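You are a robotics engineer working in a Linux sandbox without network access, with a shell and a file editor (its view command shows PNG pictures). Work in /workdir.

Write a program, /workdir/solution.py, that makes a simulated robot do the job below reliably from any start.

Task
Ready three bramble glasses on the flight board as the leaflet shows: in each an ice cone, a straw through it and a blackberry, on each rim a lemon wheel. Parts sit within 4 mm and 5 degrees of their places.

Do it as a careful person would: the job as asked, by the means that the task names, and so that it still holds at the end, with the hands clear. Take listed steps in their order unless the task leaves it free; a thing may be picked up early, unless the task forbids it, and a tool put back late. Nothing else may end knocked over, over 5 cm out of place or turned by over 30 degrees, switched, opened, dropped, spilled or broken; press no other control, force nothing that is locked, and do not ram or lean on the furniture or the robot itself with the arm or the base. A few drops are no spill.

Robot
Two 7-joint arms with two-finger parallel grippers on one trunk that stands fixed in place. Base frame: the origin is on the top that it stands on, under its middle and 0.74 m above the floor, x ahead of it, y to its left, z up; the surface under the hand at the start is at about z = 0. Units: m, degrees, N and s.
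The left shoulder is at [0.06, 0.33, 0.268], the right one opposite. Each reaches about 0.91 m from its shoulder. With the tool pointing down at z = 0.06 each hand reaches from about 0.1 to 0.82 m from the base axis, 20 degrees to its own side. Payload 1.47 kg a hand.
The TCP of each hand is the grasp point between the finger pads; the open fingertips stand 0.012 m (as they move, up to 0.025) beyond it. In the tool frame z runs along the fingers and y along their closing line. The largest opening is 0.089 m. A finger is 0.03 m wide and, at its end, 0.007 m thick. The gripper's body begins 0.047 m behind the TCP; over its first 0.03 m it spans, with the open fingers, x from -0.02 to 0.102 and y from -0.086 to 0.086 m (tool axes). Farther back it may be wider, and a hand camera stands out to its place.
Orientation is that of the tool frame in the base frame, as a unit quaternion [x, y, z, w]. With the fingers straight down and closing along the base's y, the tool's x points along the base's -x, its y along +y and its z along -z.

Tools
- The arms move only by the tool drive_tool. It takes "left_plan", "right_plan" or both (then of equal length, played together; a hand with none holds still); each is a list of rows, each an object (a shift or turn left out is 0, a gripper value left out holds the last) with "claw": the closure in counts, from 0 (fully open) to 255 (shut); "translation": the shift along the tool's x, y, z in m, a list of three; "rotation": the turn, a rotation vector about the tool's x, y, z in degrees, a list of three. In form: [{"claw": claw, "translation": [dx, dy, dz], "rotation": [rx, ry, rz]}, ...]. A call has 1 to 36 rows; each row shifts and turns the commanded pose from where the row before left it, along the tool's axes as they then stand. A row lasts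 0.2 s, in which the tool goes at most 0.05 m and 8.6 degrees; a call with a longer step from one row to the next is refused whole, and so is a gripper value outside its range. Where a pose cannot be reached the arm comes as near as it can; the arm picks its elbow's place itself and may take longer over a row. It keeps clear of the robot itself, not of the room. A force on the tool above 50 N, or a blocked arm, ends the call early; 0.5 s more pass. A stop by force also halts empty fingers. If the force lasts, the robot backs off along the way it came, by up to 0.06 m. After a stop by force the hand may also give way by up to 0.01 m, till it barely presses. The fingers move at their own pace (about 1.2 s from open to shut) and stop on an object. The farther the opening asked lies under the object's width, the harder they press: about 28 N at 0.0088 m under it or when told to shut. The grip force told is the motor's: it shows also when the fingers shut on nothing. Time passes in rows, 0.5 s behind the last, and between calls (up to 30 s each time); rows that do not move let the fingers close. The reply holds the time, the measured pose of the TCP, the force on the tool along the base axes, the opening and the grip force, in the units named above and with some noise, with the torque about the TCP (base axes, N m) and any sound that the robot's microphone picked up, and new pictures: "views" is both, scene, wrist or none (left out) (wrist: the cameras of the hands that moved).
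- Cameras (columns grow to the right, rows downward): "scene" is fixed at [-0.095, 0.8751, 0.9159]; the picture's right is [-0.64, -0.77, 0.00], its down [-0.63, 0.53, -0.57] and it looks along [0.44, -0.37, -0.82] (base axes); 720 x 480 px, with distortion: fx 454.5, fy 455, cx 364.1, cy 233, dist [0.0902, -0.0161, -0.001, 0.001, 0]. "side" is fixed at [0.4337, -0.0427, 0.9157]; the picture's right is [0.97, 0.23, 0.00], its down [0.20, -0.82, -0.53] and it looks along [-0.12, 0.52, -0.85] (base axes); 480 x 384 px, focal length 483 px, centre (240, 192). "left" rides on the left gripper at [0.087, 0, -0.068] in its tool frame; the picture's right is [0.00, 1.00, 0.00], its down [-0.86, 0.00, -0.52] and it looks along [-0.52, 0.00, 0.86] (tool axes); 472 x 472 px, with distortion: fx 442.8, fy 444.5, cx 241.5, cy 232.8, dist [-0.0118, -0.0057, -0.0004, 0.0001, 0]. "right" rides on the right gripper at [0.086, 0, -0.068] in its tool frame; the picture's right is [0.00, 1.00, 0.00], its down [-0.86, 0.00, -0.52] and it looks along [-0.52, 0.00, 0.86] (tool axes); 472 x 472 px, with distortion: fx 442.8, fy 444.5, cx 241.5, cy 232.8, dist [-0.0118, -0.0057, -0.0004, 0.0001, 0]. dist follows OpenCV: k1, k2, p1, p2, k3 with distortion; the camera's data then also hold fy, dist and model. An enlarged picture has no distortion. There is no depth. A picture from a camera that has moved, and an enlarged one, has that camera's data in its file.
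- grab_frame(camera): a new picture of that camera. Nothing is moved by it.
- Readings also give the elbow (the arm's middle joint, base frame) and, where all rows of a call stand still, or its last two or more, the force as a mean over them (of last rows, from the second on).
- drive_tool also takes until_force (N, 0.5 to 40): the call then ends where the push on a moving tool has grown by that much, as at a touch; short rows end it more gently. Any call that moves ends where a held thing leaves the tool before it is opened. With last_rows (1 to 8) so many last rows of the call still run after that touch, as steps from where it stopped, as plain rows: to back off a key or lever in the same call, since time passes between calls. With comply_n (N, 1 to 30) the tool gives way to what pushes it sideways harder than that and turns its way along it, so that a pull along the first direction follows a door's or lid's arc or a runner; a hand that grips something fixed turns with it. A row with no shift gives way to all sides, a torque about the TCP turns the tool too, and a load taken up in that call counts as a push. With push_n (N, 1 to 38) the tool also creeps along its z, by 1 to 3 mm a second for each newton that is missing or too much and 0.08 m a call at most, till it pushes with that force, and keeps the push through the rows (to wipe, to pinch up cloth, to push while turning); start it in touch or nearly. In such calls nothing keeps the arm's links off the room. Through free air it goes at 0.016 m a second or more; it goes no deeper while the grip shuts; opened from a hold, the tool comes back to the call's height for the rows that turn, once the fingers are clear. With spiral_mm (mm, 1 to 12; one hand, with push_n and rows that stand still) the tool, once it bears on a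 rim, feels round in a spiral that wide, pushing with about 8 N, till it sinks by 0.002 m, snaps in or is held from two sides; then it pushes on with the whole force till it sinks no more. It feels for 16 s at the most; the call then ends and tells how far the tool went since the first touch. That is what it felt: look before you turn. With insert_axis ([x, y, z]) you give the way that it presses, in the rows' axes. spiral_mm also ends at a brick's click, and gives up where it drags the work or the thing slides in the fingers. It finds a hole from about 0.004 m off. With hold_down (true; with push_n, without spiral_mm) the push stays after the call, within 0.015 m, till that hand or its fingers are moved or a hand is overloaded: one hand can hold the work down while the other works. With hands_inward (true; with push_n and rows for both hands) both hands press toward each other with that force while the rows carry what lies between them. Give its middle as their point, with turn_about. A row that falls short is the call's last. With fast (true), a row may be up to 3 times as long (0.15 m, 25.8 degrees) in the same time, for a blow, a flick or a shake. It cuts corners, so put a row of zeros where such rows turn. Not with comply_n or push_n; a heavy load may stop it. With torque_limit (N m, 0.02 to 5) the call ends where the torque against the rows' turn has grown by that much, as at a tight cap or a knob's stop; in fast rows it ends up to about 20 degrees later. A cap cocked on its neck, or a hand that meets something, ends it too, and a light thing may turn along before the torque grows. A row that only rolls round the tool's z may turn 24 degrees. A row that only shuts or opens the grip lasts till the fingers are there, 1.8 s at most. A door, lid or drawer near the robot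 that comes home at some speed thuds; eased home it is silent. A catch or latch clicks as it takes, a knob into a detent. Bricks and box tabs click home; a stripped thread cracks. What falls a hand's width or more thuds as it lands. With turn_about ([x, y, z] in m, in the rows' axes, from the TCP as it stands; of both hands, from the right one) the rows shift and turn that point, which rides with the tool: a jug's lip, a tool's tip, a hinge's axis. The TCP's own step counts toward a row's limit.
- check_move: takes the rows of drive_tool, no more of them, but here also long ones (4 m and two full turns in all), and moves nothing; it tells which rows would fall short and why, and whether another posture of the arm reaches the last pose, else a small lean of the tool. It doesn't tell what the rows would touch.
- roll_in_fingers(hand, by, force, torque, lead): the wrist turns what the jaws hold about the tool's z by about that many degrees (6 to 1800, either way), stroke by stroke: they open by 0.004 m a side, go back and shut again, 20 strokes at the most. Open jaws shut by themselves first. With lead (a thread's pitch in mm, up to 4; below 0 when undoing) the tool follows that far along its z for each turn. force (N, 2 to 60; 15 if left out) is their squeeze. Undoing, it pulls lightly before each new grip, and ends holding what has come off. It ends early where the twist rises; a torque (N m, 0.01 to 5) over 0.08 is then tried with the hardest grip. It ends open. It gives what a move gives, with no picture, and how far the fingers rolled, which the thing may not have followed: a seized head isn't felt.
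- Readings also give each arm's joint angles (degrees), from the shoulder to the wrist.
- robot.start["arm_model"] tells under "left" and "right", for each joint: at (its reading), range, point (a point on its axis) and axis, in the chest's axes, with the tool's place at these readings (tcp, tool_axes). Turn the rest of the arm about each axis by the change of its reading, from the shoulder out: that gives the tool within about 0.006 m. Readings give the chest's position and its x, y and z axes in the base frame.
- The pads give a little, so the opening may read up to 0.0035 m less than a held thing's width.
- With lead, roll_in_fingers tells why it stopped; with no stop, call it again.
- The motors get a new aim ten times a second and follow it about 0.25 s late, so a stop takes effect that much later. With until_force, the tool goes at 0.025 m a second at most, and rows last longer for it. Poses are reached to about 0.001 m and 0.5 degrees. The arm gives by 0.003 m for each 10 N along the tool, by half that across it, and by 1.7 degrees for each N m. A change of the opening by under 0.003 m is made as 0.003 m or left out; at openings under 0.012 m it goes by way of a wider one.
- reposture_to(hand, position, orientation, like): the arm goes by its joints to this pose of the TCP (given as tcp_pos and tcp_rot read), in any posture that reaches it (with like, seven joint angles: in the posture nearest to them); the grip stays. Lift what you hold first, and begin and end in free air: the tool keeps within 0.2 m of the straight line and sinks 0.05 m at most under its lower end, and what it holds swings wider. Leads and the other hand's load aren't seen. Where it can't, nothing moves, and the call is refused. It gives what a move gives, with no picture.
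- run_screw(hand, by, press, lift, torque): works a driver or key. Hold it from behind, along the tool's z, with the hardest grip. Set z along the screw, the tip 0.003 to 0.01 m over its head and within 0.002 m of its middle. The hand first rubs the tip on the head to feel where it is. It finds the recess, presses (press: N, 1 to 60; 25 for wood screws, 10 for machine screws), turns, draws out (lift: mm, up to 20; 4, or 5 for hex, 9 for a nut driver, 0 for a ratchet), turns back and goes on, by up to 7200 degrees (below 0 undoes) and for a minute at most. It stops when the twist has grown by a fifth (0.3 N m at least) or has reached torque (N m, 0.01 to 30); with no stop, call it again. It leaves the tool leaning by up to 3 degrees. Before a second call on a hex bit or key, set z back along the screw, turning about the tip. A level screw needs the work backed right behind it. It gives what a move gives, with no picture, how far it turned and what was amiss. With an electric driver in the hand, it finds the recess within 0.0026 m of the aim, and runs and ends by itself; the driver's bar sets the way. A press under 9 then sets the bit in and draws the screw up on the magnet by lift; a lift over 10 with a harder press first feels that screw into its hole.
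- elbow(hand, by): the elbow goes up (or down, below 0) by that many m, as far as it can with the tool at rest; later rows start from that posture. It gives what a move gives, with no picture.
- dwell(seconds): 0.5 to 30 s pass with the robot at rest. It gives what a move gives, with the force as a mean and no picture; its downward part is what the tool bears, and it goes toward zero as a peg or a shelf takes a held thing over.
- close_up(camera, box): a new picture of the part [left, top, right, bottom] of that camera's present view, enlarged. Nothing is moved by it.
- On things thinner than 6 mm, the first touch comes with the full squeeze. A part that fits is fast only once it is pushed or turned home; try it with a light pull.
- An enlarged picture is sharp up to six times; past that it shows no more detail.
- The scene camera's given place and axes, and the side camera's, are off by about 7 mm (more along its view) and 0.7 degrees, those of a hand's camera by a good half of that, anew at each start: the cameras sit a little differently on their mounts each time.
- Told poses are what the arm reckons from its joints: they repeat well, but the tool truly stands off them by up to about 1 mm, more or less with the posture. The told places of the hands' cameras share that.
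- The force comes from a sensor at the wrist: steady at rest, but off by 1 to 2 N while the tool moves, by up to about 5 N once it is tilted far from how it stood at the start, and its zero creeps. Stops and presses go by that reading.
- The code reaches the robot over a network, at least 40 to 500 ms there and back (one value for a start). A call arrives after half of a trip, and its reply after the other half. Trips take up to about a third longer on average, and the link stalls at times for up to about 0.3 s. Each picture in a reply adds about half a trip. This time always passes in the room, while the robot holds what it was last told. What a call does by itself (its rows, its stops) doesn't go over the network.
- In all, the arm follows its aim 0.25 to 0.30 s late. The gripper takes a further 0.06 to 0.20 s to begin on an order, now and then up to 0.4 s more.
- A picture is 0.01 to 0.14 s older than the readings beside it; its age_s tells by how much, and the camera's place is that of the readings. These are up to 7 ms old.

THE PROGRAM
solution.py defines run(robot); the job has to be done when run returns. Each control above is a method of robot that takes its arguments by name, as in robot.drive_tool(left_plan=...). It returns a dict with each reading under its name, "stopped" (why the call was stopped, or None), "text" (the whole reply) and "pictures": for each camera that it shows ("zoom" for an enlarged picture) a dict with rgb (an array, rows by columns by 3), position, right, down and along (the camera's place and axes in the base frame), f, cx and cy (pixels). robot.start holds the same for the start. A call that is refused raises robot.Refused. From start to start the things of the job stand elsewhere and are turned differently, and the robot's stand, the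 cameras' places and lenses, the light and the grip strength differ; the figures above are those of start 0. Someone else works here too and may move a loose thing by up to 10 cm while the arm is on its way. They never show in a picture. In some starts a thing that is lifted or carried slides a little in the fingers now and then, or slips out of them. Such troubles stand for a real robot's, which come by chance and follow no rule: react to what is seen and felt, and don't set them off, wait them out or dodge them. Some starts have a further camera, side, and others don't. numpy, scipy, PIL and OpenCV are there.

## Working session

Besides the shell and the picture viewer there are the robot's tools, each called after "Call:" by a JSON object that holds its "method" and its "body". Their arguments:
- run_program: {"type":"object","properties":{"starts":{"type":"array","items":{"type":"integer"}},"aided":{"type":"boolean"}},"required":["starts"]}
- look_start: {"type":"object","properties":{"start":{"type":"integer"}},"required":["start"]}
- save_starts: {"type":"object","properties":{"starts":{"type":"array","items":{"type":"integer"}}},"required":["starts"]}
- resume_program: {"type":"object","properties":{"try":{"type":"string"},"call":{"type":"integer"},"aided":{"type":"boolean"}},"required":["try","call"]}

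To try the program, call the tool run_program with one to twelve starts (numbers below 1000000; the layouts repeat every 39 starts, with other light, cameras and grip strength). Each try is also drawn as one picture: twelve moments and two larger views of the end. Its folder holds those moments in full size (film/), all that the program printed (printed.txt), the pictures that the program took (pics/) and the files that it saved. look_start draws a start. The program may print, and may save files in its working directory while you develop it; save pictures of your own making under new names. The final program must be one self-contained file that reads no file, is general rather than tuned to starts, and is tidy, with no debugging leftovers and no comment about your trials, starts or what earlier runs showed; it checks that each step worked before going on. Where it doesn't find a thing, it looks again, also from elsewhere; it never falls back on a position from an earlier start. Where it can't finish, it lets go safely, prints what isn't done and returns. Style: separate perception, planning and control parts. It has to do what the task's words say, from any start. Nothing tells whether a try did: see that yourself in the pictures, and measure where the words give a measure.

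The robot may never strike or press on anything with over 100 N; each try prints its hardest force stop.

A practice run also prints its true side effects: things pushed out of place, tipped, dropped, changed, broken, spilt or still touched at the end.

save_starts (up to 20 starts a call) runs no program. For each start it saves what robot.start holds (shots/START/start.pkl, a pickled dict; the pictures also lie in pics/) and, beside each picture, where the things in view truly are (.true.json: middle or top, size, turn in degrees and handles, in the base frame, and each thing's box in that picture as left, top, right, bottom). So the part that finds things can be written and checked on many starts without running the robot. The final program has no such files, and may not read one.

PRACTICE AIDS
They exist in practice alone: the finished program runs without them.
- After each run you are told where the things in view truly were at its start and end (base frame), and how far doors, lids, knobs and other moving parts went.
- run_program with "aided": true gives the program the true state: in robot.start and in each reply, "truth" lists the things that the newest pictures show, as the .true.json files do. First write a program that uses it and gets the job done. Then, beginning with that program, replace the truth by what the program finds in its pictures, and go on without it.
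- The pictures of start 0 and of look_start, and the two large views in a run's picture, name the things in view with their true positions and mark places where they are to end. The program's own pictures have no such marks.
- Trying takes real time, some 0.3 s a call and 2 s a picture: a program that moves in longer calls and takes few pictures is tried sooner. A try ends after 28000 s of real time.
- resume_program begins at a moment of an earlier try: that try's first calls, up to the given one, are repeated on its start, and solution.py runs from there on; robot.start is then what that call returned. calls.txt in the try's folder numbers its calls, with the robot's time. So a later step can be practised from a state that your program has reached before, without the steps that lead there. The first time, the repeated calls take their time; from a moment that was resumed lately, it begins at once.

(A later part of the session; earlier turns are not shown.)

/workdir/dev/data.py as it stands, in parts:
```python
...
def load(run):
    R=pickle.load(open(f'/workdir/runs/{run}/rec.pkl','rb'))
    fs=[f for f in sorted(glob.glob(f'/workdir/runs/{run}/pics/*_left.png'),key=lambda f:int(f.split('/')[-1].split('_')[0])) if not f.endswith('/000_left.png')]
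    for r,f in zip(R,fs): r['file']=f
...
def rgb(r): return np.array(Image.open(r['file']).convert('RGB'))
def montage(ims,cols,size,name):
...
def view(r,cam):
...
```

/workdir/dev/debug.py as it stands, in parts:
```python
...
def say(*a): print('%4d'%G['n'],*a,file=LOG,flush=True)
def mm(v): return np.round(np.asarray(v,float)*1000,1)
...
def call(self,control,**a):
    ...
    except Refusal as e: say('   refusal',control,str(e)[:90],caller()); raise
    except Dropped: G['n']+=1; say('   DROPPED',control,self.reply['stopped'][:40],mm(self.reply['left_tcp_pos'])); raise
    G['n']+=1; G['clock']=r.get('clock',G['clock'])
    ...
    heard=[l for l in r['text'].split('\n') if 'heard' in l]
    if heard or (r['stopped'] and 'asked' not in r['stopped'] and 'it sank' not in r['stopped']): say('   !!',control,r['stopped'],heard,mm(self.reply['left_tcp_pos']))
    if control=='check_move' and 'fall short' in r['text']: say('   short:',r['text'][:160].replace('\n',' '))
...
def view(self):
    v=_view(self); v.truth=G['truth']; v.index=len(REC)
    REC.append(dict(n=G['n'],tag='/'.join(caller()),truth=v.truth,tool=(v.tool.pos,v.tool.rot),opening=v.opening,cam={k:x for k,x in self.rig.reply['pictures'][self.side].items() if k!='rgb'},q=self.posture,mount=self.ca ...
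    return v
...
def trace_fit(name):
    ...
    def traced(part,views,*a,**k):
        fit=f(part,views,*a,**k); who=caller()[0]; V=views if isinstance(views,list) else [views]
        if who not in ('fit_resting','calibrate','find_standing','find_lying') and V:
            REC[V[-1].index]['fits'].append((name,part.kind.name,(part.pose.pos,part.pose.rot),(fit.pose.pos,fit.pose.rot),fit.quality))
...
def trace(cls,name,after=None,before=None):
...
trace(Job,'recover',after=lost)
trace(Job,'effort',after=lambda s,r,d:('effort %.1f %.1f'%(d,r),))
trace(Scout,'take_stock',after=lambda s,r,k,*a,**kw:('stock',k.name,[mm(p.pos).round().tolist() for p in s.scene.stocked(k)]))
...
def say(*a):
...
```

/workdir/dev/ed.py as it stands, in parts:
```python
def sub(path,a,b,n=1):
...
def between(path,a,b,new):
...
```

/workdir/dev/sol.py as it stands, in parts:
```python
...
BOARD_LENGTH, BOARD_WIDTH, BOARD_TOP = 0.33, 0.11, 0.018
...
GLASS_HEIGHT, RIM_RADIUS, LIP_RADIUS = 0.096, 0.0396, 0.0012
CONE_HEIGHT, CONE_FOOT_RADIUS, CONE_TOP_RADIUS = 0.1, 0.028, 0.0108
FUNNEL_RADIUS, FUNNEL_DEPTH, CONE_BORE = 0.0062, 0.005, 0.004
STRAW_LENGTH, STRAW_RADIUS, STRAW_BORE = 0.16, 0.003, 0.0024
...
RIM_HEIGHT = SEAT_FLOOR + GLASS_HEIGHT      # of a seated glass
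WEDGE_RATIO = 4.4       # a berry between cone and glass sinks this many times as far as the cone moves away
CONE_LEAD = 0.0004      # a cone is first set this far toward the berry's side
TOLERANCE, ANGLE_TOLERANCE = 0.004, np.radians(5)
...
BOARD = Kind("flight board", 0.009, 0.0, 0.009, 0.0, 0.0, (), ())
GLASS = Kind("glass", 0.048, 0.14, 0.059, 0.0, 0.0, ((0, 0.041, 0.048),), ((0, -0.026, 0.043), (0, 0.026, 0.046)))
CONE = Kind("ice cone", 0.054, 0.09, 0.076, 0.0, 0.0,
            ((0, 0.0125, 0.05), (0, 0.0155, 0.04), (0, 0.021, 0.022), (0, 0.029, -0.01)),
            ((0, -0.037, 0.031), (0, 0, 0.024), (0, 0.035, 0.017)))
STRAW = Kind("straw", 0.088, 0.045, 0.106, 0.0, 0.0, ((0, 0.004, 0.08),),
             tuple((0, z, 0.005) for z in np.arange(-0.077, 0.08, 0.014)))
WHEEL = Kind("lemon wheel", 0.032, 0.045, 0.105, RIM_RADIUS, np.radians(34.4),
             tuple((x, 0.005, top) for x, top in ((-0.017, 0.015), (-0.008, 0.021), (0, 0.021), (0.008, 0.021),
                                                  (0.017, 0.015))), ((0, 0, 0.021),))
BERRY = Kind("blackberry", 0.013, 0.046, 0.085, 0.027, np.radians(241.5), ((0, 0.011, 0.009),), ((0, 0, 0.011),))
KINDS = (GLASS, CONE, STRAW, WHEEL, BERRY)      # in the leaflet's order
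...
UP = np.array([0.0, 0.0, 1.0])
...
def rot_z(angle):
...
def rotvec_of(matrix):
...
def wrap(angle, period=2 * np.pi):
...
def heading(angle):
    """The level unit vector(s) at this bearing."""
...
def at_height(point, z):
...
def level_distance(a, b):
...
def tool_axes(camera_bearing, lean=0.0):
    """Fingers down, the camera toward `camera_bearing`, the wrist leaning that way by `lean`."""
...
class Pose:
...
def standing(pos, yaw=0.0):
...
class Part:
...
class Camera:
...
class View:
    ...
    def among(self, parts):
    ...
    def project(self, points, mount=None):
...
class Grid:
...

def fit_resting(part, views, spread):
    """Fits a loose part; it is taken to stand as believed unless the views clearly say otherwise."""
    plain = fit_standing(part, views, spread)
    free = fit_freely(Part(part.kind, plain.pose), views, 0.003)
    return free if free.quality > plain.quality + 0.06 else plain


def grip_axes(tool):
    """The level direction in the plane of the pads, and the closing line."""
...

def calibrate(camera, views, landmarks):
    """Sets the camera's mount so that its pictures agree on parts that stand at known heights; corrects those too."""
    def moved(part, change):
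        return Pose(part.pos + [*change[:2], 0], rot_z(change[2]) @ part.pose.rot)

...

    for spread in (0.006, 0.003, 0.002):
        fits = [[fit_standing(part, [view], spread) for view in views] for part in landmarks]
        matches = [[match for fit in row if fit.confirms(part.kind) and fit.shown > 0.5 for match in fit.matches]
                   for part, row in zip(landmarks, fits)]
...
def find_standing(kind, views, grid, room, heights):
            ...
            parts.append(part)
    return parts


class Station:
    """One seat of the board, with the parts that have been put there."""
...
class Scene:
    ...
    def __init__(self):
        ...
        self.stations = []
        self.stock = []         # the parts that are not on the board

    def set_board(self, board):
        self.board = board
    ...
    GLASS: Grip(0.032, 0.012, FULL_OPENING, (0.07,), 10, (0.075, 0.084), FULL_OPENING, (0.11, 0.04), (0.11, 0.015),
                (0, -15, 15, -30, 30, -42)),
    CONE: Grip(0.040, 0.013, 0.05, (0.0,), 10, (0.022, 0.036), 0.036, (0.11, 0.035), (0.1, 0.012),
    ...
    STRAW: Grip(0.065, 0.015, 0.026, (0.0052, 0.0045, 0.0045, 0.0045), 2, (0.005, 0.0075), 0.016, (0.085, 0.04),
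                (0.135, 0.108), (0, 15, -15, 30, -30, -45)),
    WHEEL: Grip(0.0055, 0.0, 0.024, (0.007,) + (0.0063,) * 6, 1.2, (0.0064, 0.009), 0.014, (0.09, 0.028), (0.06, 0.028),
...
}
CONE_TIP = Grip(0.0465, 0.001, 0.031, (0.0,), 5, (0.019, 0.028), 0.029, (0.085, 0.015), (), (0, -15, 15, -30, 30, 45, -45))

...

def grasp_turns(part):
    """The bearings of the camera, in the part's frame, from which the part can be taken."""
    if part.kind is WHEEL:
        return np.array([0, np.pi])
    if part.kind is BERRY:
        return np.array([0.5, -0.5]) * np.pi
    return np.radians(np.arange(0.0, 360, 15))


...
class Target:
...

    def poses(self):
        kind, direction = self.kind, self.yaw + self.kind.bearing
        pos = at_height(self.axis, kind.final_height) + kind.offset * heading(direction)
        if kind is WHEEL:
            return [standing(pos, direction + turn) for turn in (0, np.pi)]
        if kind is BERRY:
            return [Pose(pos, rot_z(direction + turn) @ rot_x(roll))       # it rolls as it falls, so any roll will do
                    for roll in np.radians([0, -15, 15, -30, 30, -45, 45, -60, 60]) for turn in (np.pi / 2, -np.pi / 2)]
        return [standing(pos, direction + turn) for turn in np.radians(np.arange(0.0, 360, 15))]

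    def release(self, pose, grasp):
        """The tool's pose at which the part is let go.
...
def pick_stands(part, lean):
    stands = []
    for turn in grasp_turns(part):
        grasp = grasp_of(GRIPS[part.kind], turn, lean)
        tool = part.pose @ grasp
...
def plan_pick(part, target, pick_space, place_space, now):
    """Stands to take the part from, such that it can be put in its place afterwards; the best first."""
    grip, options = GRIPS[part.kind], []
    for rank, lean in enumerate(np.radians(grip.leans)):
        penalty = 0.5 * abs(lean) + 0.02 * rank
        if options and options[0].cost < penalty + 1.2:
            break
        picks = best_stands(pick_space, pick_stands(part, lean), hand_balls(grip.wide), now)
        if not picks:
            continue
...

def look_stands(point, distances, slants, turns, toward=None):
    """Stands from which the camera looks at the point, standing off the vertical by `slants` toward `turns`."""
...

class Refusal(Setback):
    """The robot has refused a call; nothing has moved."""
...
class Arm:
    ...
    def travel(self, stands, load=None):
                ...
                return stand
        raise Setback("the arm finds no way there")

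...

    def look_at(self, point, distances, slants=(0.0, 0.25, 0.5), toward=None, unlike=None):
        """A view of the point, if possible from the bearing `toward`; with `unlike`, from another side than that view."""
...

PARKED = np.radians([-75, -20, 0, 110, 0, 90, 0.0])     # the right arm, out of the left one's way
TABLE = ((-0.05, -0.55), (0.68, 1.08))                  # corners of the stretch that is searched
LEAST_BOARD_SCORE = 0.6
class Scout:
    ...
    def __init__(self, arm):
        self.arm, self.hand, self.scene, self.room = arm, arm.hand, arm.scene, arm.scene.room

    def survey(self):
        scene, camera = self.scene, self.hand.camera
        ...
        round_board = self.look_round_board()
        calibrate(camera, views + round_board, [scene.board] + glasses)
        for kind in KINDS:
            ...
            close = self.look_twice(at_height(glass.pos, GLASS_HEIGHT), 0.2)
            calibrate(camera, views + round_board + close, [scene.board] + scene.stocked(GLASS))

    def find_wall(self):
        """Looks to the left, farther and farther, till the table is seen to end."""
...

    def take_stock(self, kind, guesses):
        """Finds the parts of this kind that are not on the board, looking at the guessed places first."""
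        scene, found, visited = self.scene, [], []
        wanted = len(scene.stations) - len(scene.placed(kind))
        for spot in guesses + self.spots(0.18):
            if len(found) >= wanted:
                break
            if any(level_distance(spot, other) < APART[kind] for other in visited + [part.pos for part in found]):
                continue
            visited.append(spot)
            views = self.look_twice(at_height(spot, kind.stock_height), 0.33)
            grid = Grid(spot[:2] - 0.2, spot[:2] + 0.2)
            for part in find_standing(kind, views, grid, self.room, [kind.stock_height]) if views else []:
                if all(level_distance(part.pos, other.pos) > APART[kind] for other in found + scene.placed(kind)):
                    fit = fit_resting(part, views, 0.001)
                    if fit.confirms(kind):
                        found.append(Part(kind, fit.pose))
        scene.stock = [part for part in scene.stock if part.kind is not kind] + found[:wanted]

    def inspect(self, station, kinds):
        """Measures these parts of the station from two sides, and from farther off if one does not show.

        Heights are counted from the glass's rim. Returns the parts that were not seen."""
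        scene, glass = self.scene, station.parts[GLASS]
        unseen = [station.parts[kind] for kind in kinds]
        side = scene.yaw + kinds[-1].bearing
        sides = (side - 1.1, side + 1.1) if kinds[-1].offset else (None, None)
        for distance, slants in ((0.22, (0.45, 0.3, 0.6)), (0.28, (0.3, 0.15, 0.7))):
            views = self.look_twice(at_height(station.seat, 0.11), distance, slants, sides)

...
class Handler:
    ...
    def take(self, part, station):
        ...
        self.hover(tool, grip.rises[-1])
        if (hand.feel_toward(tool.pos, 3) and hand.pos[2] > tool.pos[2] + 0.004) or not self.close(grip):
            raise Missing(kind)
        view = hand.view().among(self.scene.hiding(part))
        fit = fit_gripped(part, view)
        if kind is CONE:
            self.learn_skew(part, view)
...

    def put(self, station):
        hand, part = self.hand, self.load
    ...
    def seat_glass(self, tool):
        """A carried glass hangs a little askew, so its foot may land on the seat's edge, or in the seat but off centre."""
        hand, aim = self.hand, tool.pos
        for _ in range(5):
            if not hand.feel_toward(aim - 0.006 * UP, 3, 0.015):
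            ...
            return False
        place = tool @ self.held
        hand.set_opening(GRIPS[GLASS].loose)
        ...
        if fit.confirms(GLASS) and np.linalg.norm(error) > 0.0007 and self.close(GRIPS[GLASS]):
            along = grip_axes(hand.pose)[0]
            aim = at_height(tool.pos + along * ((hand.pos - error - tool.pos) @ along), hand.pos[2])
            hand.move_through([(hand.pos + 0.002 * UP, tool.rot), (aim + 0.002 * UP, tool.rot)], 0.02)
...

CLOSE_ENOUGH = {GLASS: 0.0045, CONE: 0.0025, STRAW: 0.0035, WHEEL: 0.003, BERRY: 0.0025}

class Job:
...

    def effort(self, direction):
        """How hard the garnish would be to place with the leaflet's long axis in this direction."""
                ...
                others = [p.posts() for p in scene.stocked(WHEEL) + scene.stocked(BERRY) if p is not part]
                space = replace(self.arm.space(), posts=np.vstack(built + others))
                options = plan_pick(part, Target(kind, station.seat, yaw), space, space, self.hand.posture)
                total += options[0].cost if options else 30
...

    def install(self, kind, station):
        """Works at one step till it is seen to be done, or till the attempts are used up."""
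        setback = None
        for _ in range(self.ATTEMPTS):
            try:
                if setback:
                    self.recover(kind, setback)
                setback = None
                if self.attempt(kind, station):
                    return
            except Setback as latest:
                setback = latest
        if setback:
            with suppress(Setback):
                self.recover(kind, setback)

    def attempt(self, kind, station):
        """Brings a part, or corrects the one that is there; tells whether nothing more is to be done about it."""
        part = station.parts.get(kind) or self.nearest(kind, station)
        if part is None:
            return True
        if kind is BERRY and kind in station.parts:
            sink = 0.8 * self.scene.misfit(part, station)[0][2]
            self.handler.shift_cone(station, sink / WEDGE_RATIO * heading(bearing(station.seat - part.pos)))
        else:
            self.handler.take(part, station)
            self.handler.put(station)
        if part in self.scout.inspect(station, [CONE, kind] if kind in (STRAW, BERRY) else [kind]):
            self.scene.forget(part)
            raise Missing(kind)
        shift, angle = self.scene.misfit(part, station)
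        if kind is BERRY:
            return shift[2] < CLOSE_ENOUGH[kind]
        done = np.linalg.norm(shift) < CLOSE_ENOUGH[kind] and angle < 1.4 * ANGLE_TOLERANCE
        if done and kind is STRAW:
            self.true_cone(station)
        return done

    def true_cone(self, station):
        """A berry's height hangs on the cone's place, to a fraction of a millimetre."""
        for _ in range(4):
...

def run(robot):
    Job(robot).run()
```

```bash
cd /workdir && grep -c " side " runs/04*/log.txt runs/03[89]*/log.txt | grep -v ":0"; f=$(grep -c " side " runs/04*/log.txt | sort -t: -k2 -n | tail -1 | cut -d: -f1); grep -n -E " side |feel|held glass|gripped glass" $f | head -48 | sed -E 's/ +/ /g' | cut -c1-150
```

```text
runs/040_start10/log.txt:1
runs/040_start13/log.txt:1
runs/040_start9/log.txt:3
runs/045_start11/log.txt:16
runs/045_start15/log.txt:3
29: 86 feel False [0.4 0.8 0.6] [ 0. -0.2 0.2] lean 0
31: 88 v32 take gripped glass q 0.70 sh 0.24 moved [-0.3 0. 0. ] tilt 0.0 ERR [-0.1 -0.7 0. ] tilt 0
32: 90 v33 sight_load held glass q 0.71 sh 0.24 moved [0.6 0.4 0.7] tilt 0.1 ERR [-0.2 -0.7 0.4] tilt 0
33: 93 v34 sight_load held glass q 0.71 sh 0.23 moved [0.5 0. 0.7] tilt 0.2 ERR [ 0.4 -0.1 1. ] tilt 0
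35: 97 v35 sight_load held glass q 0.67 sh 0.23 moved [ 0.3 -0.1 0.4] tilt 0.4 ERR [ 1.3 -0.5 2.2] tilt 0
36: 101 feel True [0.5 0.2 7.9] [-0.1 -0.1 -2.7] lean 0
37: 103 v36 seat_glass gripped glass q 0.65 sh 0.28 moved [-0.9 -0.1 0. ] tilt 0.0 ERR [-1. 0.2 0. ] tilt 0
39: 106 feel True [0.6 0.1 3.2] [-0.7 -0.2 -0.3] lean -0
45: 127 feel False [-0.3 0.5 -1. ] [-0.3 0.7 0.5] lean 30
47: 129 v41 take gripped glass q 0.00 sh 0.00 UNCONFIRMED moved [0. 0. 0.] tilt 0.0 ERR [ 0.1 -0.1 0. ] tilt 0
48: 131 v42 sight_load held glass q 0.00 sh 0.00 UNCONFIRMED moved [0. 0. 0.] tilt 0.2 ERR [ 0.2 -0. 0. ] tilt 0
49: 134 v43 sight_load held glass q 0.00 sh 0.00 UNCONFIRMED moved [0. 0. 0.] tilt 0.1 ERR [-0.5 0.4 -0.4] tilt 0
51: 138 v44 sight_load held glass q 0.00 sh 0.00 UNCONFIRMED moved [0. 0. 0.] tilt 0.2 ERR [0.6 0.3 0.1] tilt 0
52: 142 feel True [-0.2 0.7 6.1] [ 0. 0.3 -2.7] lean 30
53: 144 v45 seat_glass gripped glass q 0.00 sh 0.00 UNCONFIRMED moved [0. 0. 0.] tilt 0.0 ERR [-0. -0.8 0. ] tilt 0
60: 165 feel False [-0.3 -0.4 0.5] [-0.5 0.3 0.2] lean 15
62: 167 v50 take gripped glass q 0.34 sh 0.20 moved [-1.1 -0.1 -0. ] tilt 0.0 ERR [-0.7 -0.1 -0. ] tilt 0
63: 169 v51 sight_load held glass q 0.36 sh 0.20 moved [ 0. -0.1 0.3] tilt 0.3 ERR [-1.1 0.1 0.2] tilt 0
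64: 174 v52 sight_load held glass q 0.28 sh 0.20 UNCONFIRMED moved [-0.2 -0.1 -1.5] tilt 0.2 ERR [-0.6 5.2 2.3] tilt 3
66: 178 v53 sight_load held glass q 0.30 sh 0.20 moved [ 0.1 -0. -1.6] tilt 0.5 ERR [1.1 4.6 1.8] tilt 3
67: 182 feel True [ 0.1 -0.5 14.3] [-0.4 0.1 -2.6] lean 15
70: 184 side [ 99. -15. 0.] toolx [ 3. -96. -26.]
71: 186 feel True [-0.2 -0.4 14.6] [-0.3 0.2 -2.4] lean 15
74: 188 side [-90. 43. 0.] toolx [ 3. -96. -26.]
75: 190 feel True [-0.2 -0.5 14.4] [-0.6 0.1 -2.7] lean 15
78: 192 side [ 65. -76. 0.] toolx [ 3. -96. -26.]
79: 194 feel True [-0. 0.1 14.3] [-0.4 0.3 -1.9] lean 15
82: 196 side [-100. -2. 0.] toolx [ 3. -96. -27.]
83: 198 feel True [-0.1 0.4 13.9] [-0.6 -0.3 -3.2] lean 15
86: 200 side [ 12. -99. 0.] toolx [ 3. -96. -27.]
87: 203 v54 sight_load held glass q 0.31 sh 0.20 moved [ 0.1 -0. -0.1] tilt 0.2 ERR [0.6 4.3 2.1] tilt 3
89: 207 v55 sight_load held glass q 0.30 sh 0.20 moved [ 0.2 -0. -0.1] tilt 0.3 ERR [0.3 5. 1.6] tilt 3
90: 211 feel True [ 0.4 0.5 13.8] [-0.5 0.2 -2.3] lean 16
93: 213 side [ 72. -70. 0.] toolx [ 4. -96. -27.]
94: 215 feel True [ 0.5 -0. 13.7] [-0.3 0.4 -2.4] lean 16
97: 217 side [-63. -78. 0.] toolx [ 4. -96. -27.]
98: 219 feel True [ 0. -0.7 13.2] [-0.2 0.4 -2.3] lean 16
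101: 221 side [-50. -86. 0.] toolx [ 4. -96. -27.]
102: 223 feel True [ 0.2 0.3 11.5] [-0.1 1.7 -1.5] lean 16
105: 225 side [-43. -90. 0.] toolx [ 4. -96. -27.]
106: 227 feel True [-0.5 0.5 9.5] [-0.6 0.4 -3. ] lean 16
109: 229 side [-50. 87. 0.] toolx [ 4. -96. -27.]
110: 232 v56 sight_load held glass q 0.31 sh 0.20 moved [-0.1 -0.1 -0.1] tilt 0.3 ERR [0.7 4.2 1.2] tilt 3
112: 236 v57 sight_load held glass q 0.31 sh 0.20 moved [-0.1 0. -0. ] tilt 0.2 ERR [0.1 4. 1.5] tilt 3
113: 240 feel True [-0.6 -0.3 13.8] [-0.4 0.2 -2.5] lean 15
116: 242 side [ 96. -28. 0.] toolx [ 3. -96. -26.]
117: 244 feel True [ 0.4 -0.3 13.9] [-0.7 0.7 -2.1] lean 15
120: 246 side [-99. -16. 0.] toolx [ 3. -96. -26.]
```

```bash
cd /workdir/dev && python3 - <<'P'
from data import *
R=load('045_start11'); cam=Camera(); ims=[]
for i in (33,34,42,43,51,52):
    r=R[i]; cam.mount=r['mount']; cam.wood=r['wood']; v=view(r,cam)
    t=min([t for t in r['truth'] if t['name']=='serving glass'] or [None],key=lambda t:0 if t is None else np.linalg.norm(t['centre']-v.tool.pos))
    im=v.rgb.copy()
    if t:
        for rad,z,col in ((.036,-.048,(0,255,0)),(RIM_RADIUS,.048,(255,0,0))):
            for p in v.project(circle(rad,z,40)+t['centre']): cv2.circle(im,(int(p[0]),int(p[1])),1,col,-1)
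        print(i,t)
    ims.append(im)
montage(ims,3,(400,400),'m1.png')
P
```

```text
33 {'name': 'serving glass', 'centre': [0.484, 0.29, 0.158], 'size': [0.082, 0.082, 0.096], 'yaw': 101.0, 'tilt': 0, 'foot_top_z': [0.109, 0.206]}
34 {'name': 'serving glass', 'centre': [0.322, 0.143, 0.168], 'size': [0.082, 0.082, 0.096], 'yaw': 74.0, 'tilt': 0, 'foot_top_z': [0.12, 0.216]}
42 {'name': 'serving glass', 'centre': [0.099, 0.212, 0.158], 'size': [0.082, 0.082, 0.096], 'yaw': 16.0, 'tilt': 0, 'foot_top_z': [0.11, 0.206]}
43 {'name': 'serving glass', 'centre': [0.327, 0.032, 0.169], 'size': [0.082, 0.082, 0.096], 'yaw': -12.0, 'tilt': 0, 'foot_top_z': [0.121, 0.217]}
51 {'name': 'serving glass', 'centre': [0.244, 0.381, 0.158], 'size': [0.082, 0.082, 0.096], 'yaw': 18.0, 'tilt': 0, 'foot_top_z': [0.109, 0.206]}
52 {'name': 'serving glass', 'centre': [0.33, -0.082, 0.165], 'size': [0.082, 0.082, 0.096], 'yaw': -54.0, 'tilt': 3, 'foot_top_z': [0.114, 0.217]}
```

View /workdir/pics/m1.png

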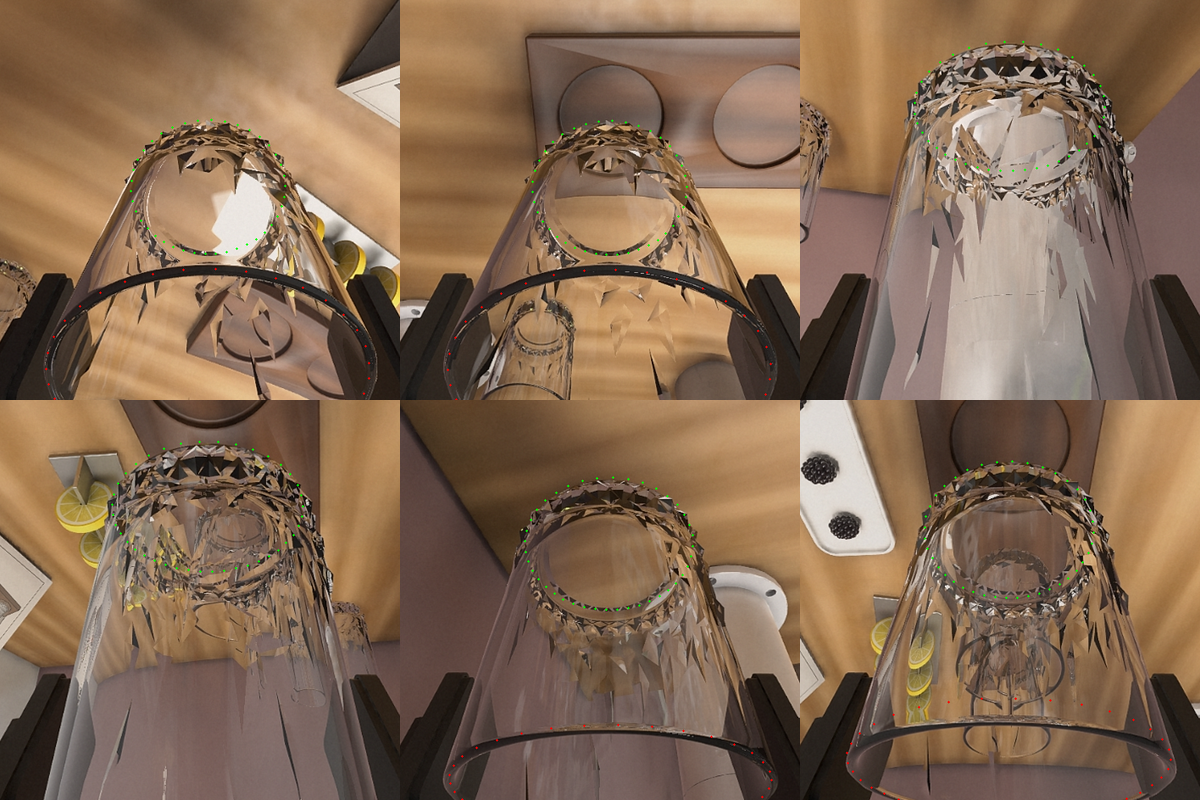

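```bash
cd /workdir && cp -r parts parts_bak_049 && python3 - <<'P'
import sys; sys.path.insert(0,'dev')
from ed import *
sub('parts/00_head.py',"FUNNEL_RADIUS, FUNNEL_DEPTH","CONE_TAPER, CONE_FLAT = (CONE_FOOT_RADIUS - CONE_TOP_RADIUS) / CONE_HEIGHT, np.radians(30)     # it has twelve flats\nFUNNEL_RADIUS, FUNNEL_DEPTH")
sub('parts/00_head.py',"CONE_LEAD = 0.0004 ","CONE_LEAD = 0.0022 ")

sub('parts/23_fit.py','''def fit_resting(part, views, spread):
    """Fits a loose part; it is taken to stand as believed unless the views clearly say otherwise."""
    plain = fit_standing(part, views, spread)
    free = fit_freely(Part(part.kind, plain.pose), views, 0.003)
    return free if free.quality > plain.quality + 0.06 else plain


''','')
sub('parts/24_find.py','''def calibrate(camera, views, landmarks):
    """Sets the camera's mount so that its pictures agree on parts that stand at known heights; corrects those too."""
''','''def calibrate(camera, views, landmarks, hiding):
    """Sets the camera's mount so that its pictures agree on parts that stand at known heights; corrects those too.

    `hiding` gives the parts that may stand before a landmark."""
''')
sub('parts/24_find.py',"fit_standing(part, [view], spread) for view in views] for part in landmarks]","fit_standing(part, [view.among(hiding(part))], spread) for view in views] for part in landmarks]")
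sub('parts/24_find.py',"if fit.confirms(part.kind) and fit.shown > 0.5 for match","if fit.confirms(part.kind) and fit.shown > 0.4 for match")
open('parts/24_find.py','a').write('''def plain_in_all(part, views):
    """Whether there are two views or more, and each of them alone shows the part."""
    return len(views) > 1 and all(fit_standing(part, [view], 0.0003).confirms(part.kind) for view in views)


def flat_of(turns, widths, lean):
    """The turn at which the jaws would lie on two flats of a cone, from its widths between them at other turns.

    Leaning fingers touch it a little to the side of their closing line."""
    trials, aside = np.linspace(-0.5, 0.5, 61) * CONE_FLAT, np.arctan(CONE_TAPER * np.tan(lean))
    shape = sum(np.cos(CONE_FLAT / 2 - np.abs(wrap(turns - trials[:, None] + s, CONE_FLAT))) for s in (aside, -aside)) / 2
    return trials[(widths - np.mean(widths) * shape).std(1).argmin()]


''')
sub('parts/24_find.py','''    return parts


def plain_in_all''','''    return parts


def plain_in_all''')

# handling
sub('parts/35_handling.py',"(0, -15, 15, -30, 30, -42)),","(0, -15, -30, 15, -42, 30)),")
sub('parts/35_handling.py',"(0.135, 0.108), (0, 15, -15, 30, -30, -45)),","(0.135, 0.108), (0, 15, -15)),")
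sub('parts/35_handling.py',"CONE_TIP = Grip(0.0465, 0.001, 0.031, (0.0,), 5, (0.019, 0.028), 0.029,","CONE_TIP = Grip(0.0472, 0.001, 0.0285, (0.0,), 5, (0.019, 0.027), 0.0285,")
sub('parts/35_handling.py','''def grasp_turns(part):
    """The bearings of the camera, in the part's frame, from which the part can be taken."""
    if part.kind is WHEEL:
        return np.array([0, np.pi])
    if part.kind is BERRY:
        return np.array([0.5, -0.5]) * np.pi
    return np.radians(np.arange(0.0, 360, 15))
''','''def like_turns(kind):
    """Turns about its own z after which a part of this kind is the same as before."""
    step = {WHEEL: np.pi, BERRY: np.pi, CONE: CONE_FLAT}.get(kind, np.radians(15))
    return step * np.arange(round(2 * np.pi / step))
''')
sub('parts/35_handling.py','''    def poses(self):
        kind, direction = self.kind, self.yaw + self.kind.bearing
        pos = at_height(self.axis, kind.final_height) + kind.offset * heading(direction)
        if kind is WHEEL:
            return [standing(pos, direction + turn) for turn in (0, np.pi)]
''','''    def poses(self):
        """A berry slides to the middle of the cone's flat that it falls on, so one flat is to face its place."""
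        kind, direction = self.kind, self.yaw + (BERRY if self.kind is CONE else self.kind).bearing
        pos = at_height(self.axis, kind.final_height) + kind.offset * heading(direction)
''')
sub('parts/35_handling.py',"for turn in np.radians(np.arange(0.0, 360, 15))]\n\n    def release","for turn in like_turns(kind)]\n\n    def release")
sub('parts/35_handling.py',"    for turn in grasp_turns(part):\n","    for turn in like_turns(part.kind) + np.pi / 2 * (part.kind is BERRY):\n")
sub('parts/35_handling.py','''    grip, options = GRIPS[part.kind], []
    for rank, lean in enumerate(np.radians(grip.leans)):
        penalty = 0.5 * abs(lean) + 0.02 * rank
''','''    grip, options = GRIPS[part.kind], []
    balls = hand_balls(grip.wide)
    if part.kind is CONE:       # the hand will turn to and fro to feel its flats
        balls = np.vstack([np.c_[balls[:, :3] @ rot_z(turn * CONE_FLAT), balls[:, 3]] for turn in (-0.4, 0.4)])
    for rank, lean in enumerate(np.radians(grip.leans)):
        penalty = 0.2 * rank
''')
sub('parts/35_handling.py',"pick_stands(part, lean), hand_balls(grip.wide), now)","pick_stands(part, lean), balls, now)")
sub('parts/35_handling.py','''def look_stands(''','''def park_stands(side):
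    """Stands that keep a hand high and near its shoulder, as far to its own side as the room allows."""
    outward = np.sign(SHOULDER[side][1])
    return [Stand(tool_axes(outward * angle + turn), [SHOULDER[side] + 0.3 * heading(outward * angle) + 0.1 * UP], -3 * angle + 4)
            for angle in np.radians([75, 50, 25, 10, 0]) for turn in np.arange(4) * np.pi / 2]


def look_stands(''')

# control
sub('parts/40_control.py','''class Refusal(Setback):''','''class NoWay(Setback):
    """The arm cannot get to the work."""

    def __init__(self):
        super().__init__("the arm finds no way there")


class Refusal(Setback):''')
sub('parts/40_control.py','raise Setback("the arm finds no way there")','raise NoWay')
sub('parts/40_control.py','''    def look_at(self''','''    def park(self):
        self.go_to_best(park_stands(self.hand.side))

    def look_at(self''')

# job
J='parts/50_job.py'
sub(J,"PARKED = np.radians([-75, -20, 0, 110, 0, 90, 0.0])     # the right arm, out of the left one's way\n","")
sub(J,"1.08))                  # corners","1.08))      # corners")
sub(J,"calibrate(camera, views + round_board, [scene.board] + glasses)","calibrate(camera, views + round_board, [scene.board] + glasses, scene.hiding)")
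sub(J,'''[scene.board] + scene.stocked(GLASS))

''','''[scene.board] + scene.stocked(GLASS), scene.hiding)
        self.oriented = True

    def orient(self):
        """Gets to know this camera by what the other one has found."""
        scene, views = self.scene, self.look_round_board()
        views += self.look_twice(at_height(scene.board.pos, RIM_HEIGHT), 0.24)
        if not views:
            raise NoWay
        learn_wood(self.hand.camera, views)
        calibrate(self.hand.camera, views, [scene.board] + scene.placed(GLASS), scene.hiding)
        self.oriented = True

''')
sub(J,"arm, arm.hand, arm.scene, arm.scene.room\n","arm, arm.hand, arm.scene, arm.scene.room\n        self.oriented = False       # whether the camera's errors are known\n")
between(J,"    def take_stock(","    def inspect(",'''    def take_stock(self, kind, guesses):
        """Finds the parts of this kind that are not on the board, looking at the guessed places first.

        What does not show plainly from two sides is looked at again, and counts only if nothing better turns up."""
        scene, sure, doubtful, visited = self.scene, [], [], []
        wanted, spots = len(scene.stations) - len(scene.placed(kind)), guesses + self.spots(0.18)

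        def new(place, known):
            return all(level_distance(place, other) > APART[kind] for other in known)

        while spots and len(sure) < wanted:
            spot = spots.pop(0)
            if not new(spot, visited + [part.pos for part in sure]):
                continue
            visited.append(spot)
            views = self.look_twice(at_height(spot, kind.stock_height), 0.33)
            for part in find_loose(kind, views, Grid(spot[:2] - 0.2, spot[:2] + 0.2), self.room):
                if not new(part.pos, [other.pos for other in sure + scene.placed(kind)]):
                    continue
                if plain_in_all(part, views):
                    sure.append(part)
                elif new(part.pos, scene.empty_places):
                    doubtful.insert(0, part)
                    spots.insert(0, part.pos)
        for part in doubtful:
            sure += [part] * new(part.pos, [other.pos for other in sure])
        scene.stock = [part for part in scene.stock if part.kind is not kind] + sure[:wanted]

''')
sub('parts/24_find.py','''def plain_in_all(''','''def find_loose(kind, views, grid, room):
    """The parts of one kind that the views confirm, in their holders or on the bare table."""
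    heights = {kind.stock_height, round(float(-SOLIDS[kind][:, 2].min()), 3)} if kind in (CONE, BERRY) else {kind.stock_height}
    parts = []
    for part in find_standing(kind, views, grid, room, sorted(heights)) if views else []:
        fit = fit_standing(part, views, 0.001)
        if fit.confirms(kind):
            parts.append(Part(kind, fit.pose))
    return parts


def plain_in_all(''')
sub('parts/26_scene.py',"        self.stock = []         # the parts that are not on the board\n","        self.stock = []         # the parts that are not on the board\n        self.empty_places = []  # where a part was believed to be, and was not\n")
sub(J,'''        if (hand.feel_toward(tool.pos, 3) and hand.pos[2] > tool.pos[2] + 0.004) or not self.close(grip):
            raise Missing(kind)
''','''        if (hand.feel_toward(tool.pos, 3) and hand.pos[2] > tool.pos[2] + 0.004) or not self.close(grip):
            raise Missing(kind)
        if kind is CONE:
            self.grip_by_flats(part, grasp)
''')
sub(J,'''    def put(self, station):''','''    def grip_by_flats(self, cone, grasp):
        """A cone's flats do not show in pictures, but the jaws close farthest where they lie on two of them."""
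        hand, grip, turns, widths = self.hand, GRIPS[CONE], [], []

        def grip_at(turn):
            tool = Pose(cone.pos, rot_z(turn) @ cone.pose.rot) @ grasp
            hand.set_opening(grip.loose)
            hand.move(tool.pos, tool.rot)
            if not self.close(grip):
                raise Missing(CONE)
            turns.append(rotvec_of(hand.rot @ tool.rot.T)[2] + turn)
            widths.append(hand.opening + 2 * CONE_TAPER * (hand.pos[2] - tool.pos[2]))

        for share in (np.arange(6) - 2.5) / 6:
            grip_at(share * CONE_FLAT)
        flat = flat_of(np.array(turns), np.array(widths), np.arccos(-grasp.rot[2, 2]))
        grip_at(flat)
        cone.pose = Pose(cone.pos, rot_z(flat) @ cone.pose.rot)

    def put(self, station):''')
between(J,"        hand, aim = self.hand, tool.pos\n        for _ in range(5):","        place = tool @ self.held",'''        hand, aim, (along, across) = self.hand, tool.pos, grip_axes(tool)
        seated, step = aim[2] + 0.004, 0.0
        for _ in range(9):
            if not hand.feel_toward(aim - 0.006 * UP, 3, 0.015):
                return False
            if hand.pos[2] < seated:
                break
            seated = max(seated, hand.pos[2] - 0.005)
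            side = hand.bearing_side(hand.pos[2] - BOARD_TOP)
            step = -np.sign(side @ along) * (0.0025 if step * (side @ along) <= 0 else 0.0014)
            aim = aim + step * along - 0.0008 * (side @ across) * across
            hand.move(at_height(aim, hand.pos[2]), speed=0.02)
        else:
            return False
''')
sub(J,'''            along = grip_axes(hand.pose)[0]
            aim = at''','''            aim = at''')
between(J,"CLOSE_ENOUGH = {","    def effort(",'''CLOSE_ENOUGH = {GLASS: 0.0045, CONE: 0.002, STRAW: 0.0035, WHEEL: 0.003, BERRY: 0.0025}


class Worker:
    """One arm, with its ways to look and to handle."""

    def __init__(self, hand, other, scene):
        self.hand, self.arm = hand, Arm(hand, other, scene)
        self.scout, self.handler = Scout(self.arm), Handler(self.arm)

    def strain(self, places):
        """How far the arm has to reach for these places; the left one, which knows the table best, is preferred."""
        return max(level_distance(place, SHOULDER[self.hand.side]) for place in places) - 0.12 * (self.hand.side == "left")


class Job:
    ATTEMPTS = 6

    def __init__(self, robot):
        rig, self.scene = Rig(robot), Scene()
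        left, right = Hand(rig, "left"), Hand(rig, "right")
        self.workers = Worker(left, right, self.scene), Worker(right, left, self.scene)
        self.worker = self.workers[0]   # the one at work; the other is parked
        self.baffled = []               # the workers that have found no way in the present step

    def run(self):
        self.workers[1].arm.park()
        self.worker.scout.survey()
        self.scene.direction = min((0.0, np.pi), key=self.effort)
        for kind in KINDS:
            for station in self.scene.stations:
                if station.base(kind) and (kind is not BERRY or CONE in station.parts):
                    self.install(kind, station)
        self.worker.hand.set_opening(FULL_OPENING)
        self.worker.arm.look_at(self.scene.board.pos + 0.1 * UP, (0.42, 0.48))

    def assign(self, *places):
        """Gives the work at these places to the arm that suits it best, and returns that worker."""
        able = [worker for worker in self.workers if worker.strain(places) < 0.78] or [self.worker]
        chosen = min(able, key=lambda worker: worker.strain(places) + self.baffled.count(worker))
        if chosen is not self.worker:
            self.worker.arm.park()
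            self.worker = chosen
        if not chosen.scout.oriented:
            chosen.scout.orient()
        return chosen

''')
sub(J,"space = replace(self.arm.space(), posts","space = replace(self.worker.arm.space(), posts")
sub(J,"space, space, self.hand.posture)","space, space, self.worker.hand.posture)")
between(J,"    def install(","def run(robot)",'''    def install(self, kind, station):
        """Works at one step till it is seen to be done, or till the attempts are used up."""
        setback, self.baffled = None, []
        for _ in range(self.ATTEMPTS):
            try:
                if setback:
                    self.recover(kind, setback)
                setback = None
                if self.attempt(kind, station):
                    return
            except Setback as latest:
                setback = latest
        if setback:
            with suppress(Setback):
                self.recover(kind, setback)

    def attempt(self, kind, station):
        """Brings a part, or corrects the one that is there; tells whether nothing more is to be done about it."""
        part = station.parts.get(kind) or self.nearest(kind, station)
        if part is None:
            return True
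        worker = self.assign(part.pos, station.seat)
        if kind is BERRY and kind in station.parts:
            sink = 0.9 * self.scene.misfit(part, station)[0][2]
            worker.handler.shift_cone(station, -sink / WEDGE_RATIO * heading(self.scene.yaw + BERRY.bearing))
        else:
            worker.handler.take(part, station)
            worker.handler.put(station)
        if part in worker.scout.inspect(station, [CONE, kind] if kind in (STRAW, BERRY) else [kind]):
            self.scene.forget(part)
            raise Missing(kind)
        shift, angle = self.scene.misfit(part, station)
        if kind is BERRY:
            return shift[2] < CLOSE_ENOUGH[kind]
        done = np.linalg.norm(shift) < CLOSE_ENOUGH[kind] and angle < 1.4 * ANGLE_TOLERANCE
        if done and kind is STRAW:
            self.true_cone(station)
        return done

    def true_cone(self, station):
        """A berry's height hangs on the cone's place, to a fraction of a millimetre."""
        for _ in range(4):
            error = at_height(self.scene.misfit(station.parts[CONE], station)[0], 0)
            if abs(error @ heading(self.scene.yaw + BERRY.bearing)) < 0.0005 and np.linalg.norm(error) < 0.0012:
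                return
            self.worker.handler.shift_cone(station, -error)
            self.worker.scout.inspect(station, [STRAW, CONE])

    def recover(self, kind, setback):
        """Empties the hand and finds again what has gone astray."""
        handler, scout, last_seen = self.worker.handler, self.worker.scout, self.worker.hand.pos
        if handler.load and not isinstance(setback, Dropped):
            handler.put_back()
        else:
            handler.let_go(GRIPS[kind].wide, 0.03)
        if isinstance(setback, NoWay):
            self.baffled.append(self.worker)
        elif isinstance(setback, Missing) and setback.kind is BOARD:
            scout.find_board_again()
        elif isinstance(setback, Dropped) or (isinstance(setback, Missing) and setback.kind is kind):
            self.scene.empty_places.append(last_seen)
            scout.take_stock(kind, [last_seen] + [part.pos for part in self.scene.stocked(kind)])


''')
D='dev/debug.py'
sub(D,"if who not in ('fit_resting','calibrate','find_standing','find_lying') and V:","if who not in ('plain_in_all','calibrate','find_standing','find_lying') and V:")
sub(D,"self.reply['stopped'][:40],mm(self.reply['left_tcp_pos']))","self.reply['stopped'][:40],mm(self.reply[G['job'].worker.hand.side+'_tcp_pos']))")
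sub(D,"r['stopped'],heard,mm(self.reply['left_tcp_pos']))","r['stopped'],heard,mm(self.reply[G['job'].worker.hand.side+'_tcp_pos']))")
sub(D,"REC.append(dict(n=G['n'],","REC.append(dict(side=self.side,n=G['n'],")
sub(D,"trace(Job,'effort'","""trace(Scout,'orient',after=lambda s,r:('ORIENT',s.hand.side,mm(s.hand.camera.mount)))
trace(Arm,'park',after=lambda s,r:('park',s.hand.side,mm(s.hand.pos)))
_flat=flat_of
def flat_of(t,w,l):
    r=_flat(t,w,l); say('  flat %.1f lean %.0f'%(np.degrees(r),np.degrees(l)),np.round(w*1000,2).tolist()); return r
trace(Job,'effort'""")
sub('dev/data.py',"""    fs=[f for f in sorted(glob.glob(f'/workdir/runs/{run}/pics/*_left.png'),key=lambda f:int(f.split('/')[-1].split('_')[0])) if not f.endswith('/000_left.png')]""","""    fs=[f for f in sorted(glob.glob(f'/workdir/runs/{run}/pics/*_left.png')+glob.glob(f'/workdir/runs/{run}/pics/*_right.png'),key=lambda f:int(f.split('/')[-1].split('_')[0])) if '/000_' not in f]""")
P
python3 dev/build.py dev/debug.py && python3 -m pyflakes dev/sol.py | head; grep -n "def find_loose" -B6 parts/24_find.py | head -12
```

```text
105-    for _, part in sorted(found, key=merit, reverse=True):
106-        if all(level_distance(part.pos, other.pos) > APART[kind] for other in parts):
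107-            parts.append(part)
108-    return parts
109-
110-
111:def find_loose(kind, views, grid, room):
python3.13: No module named pyflakes
```

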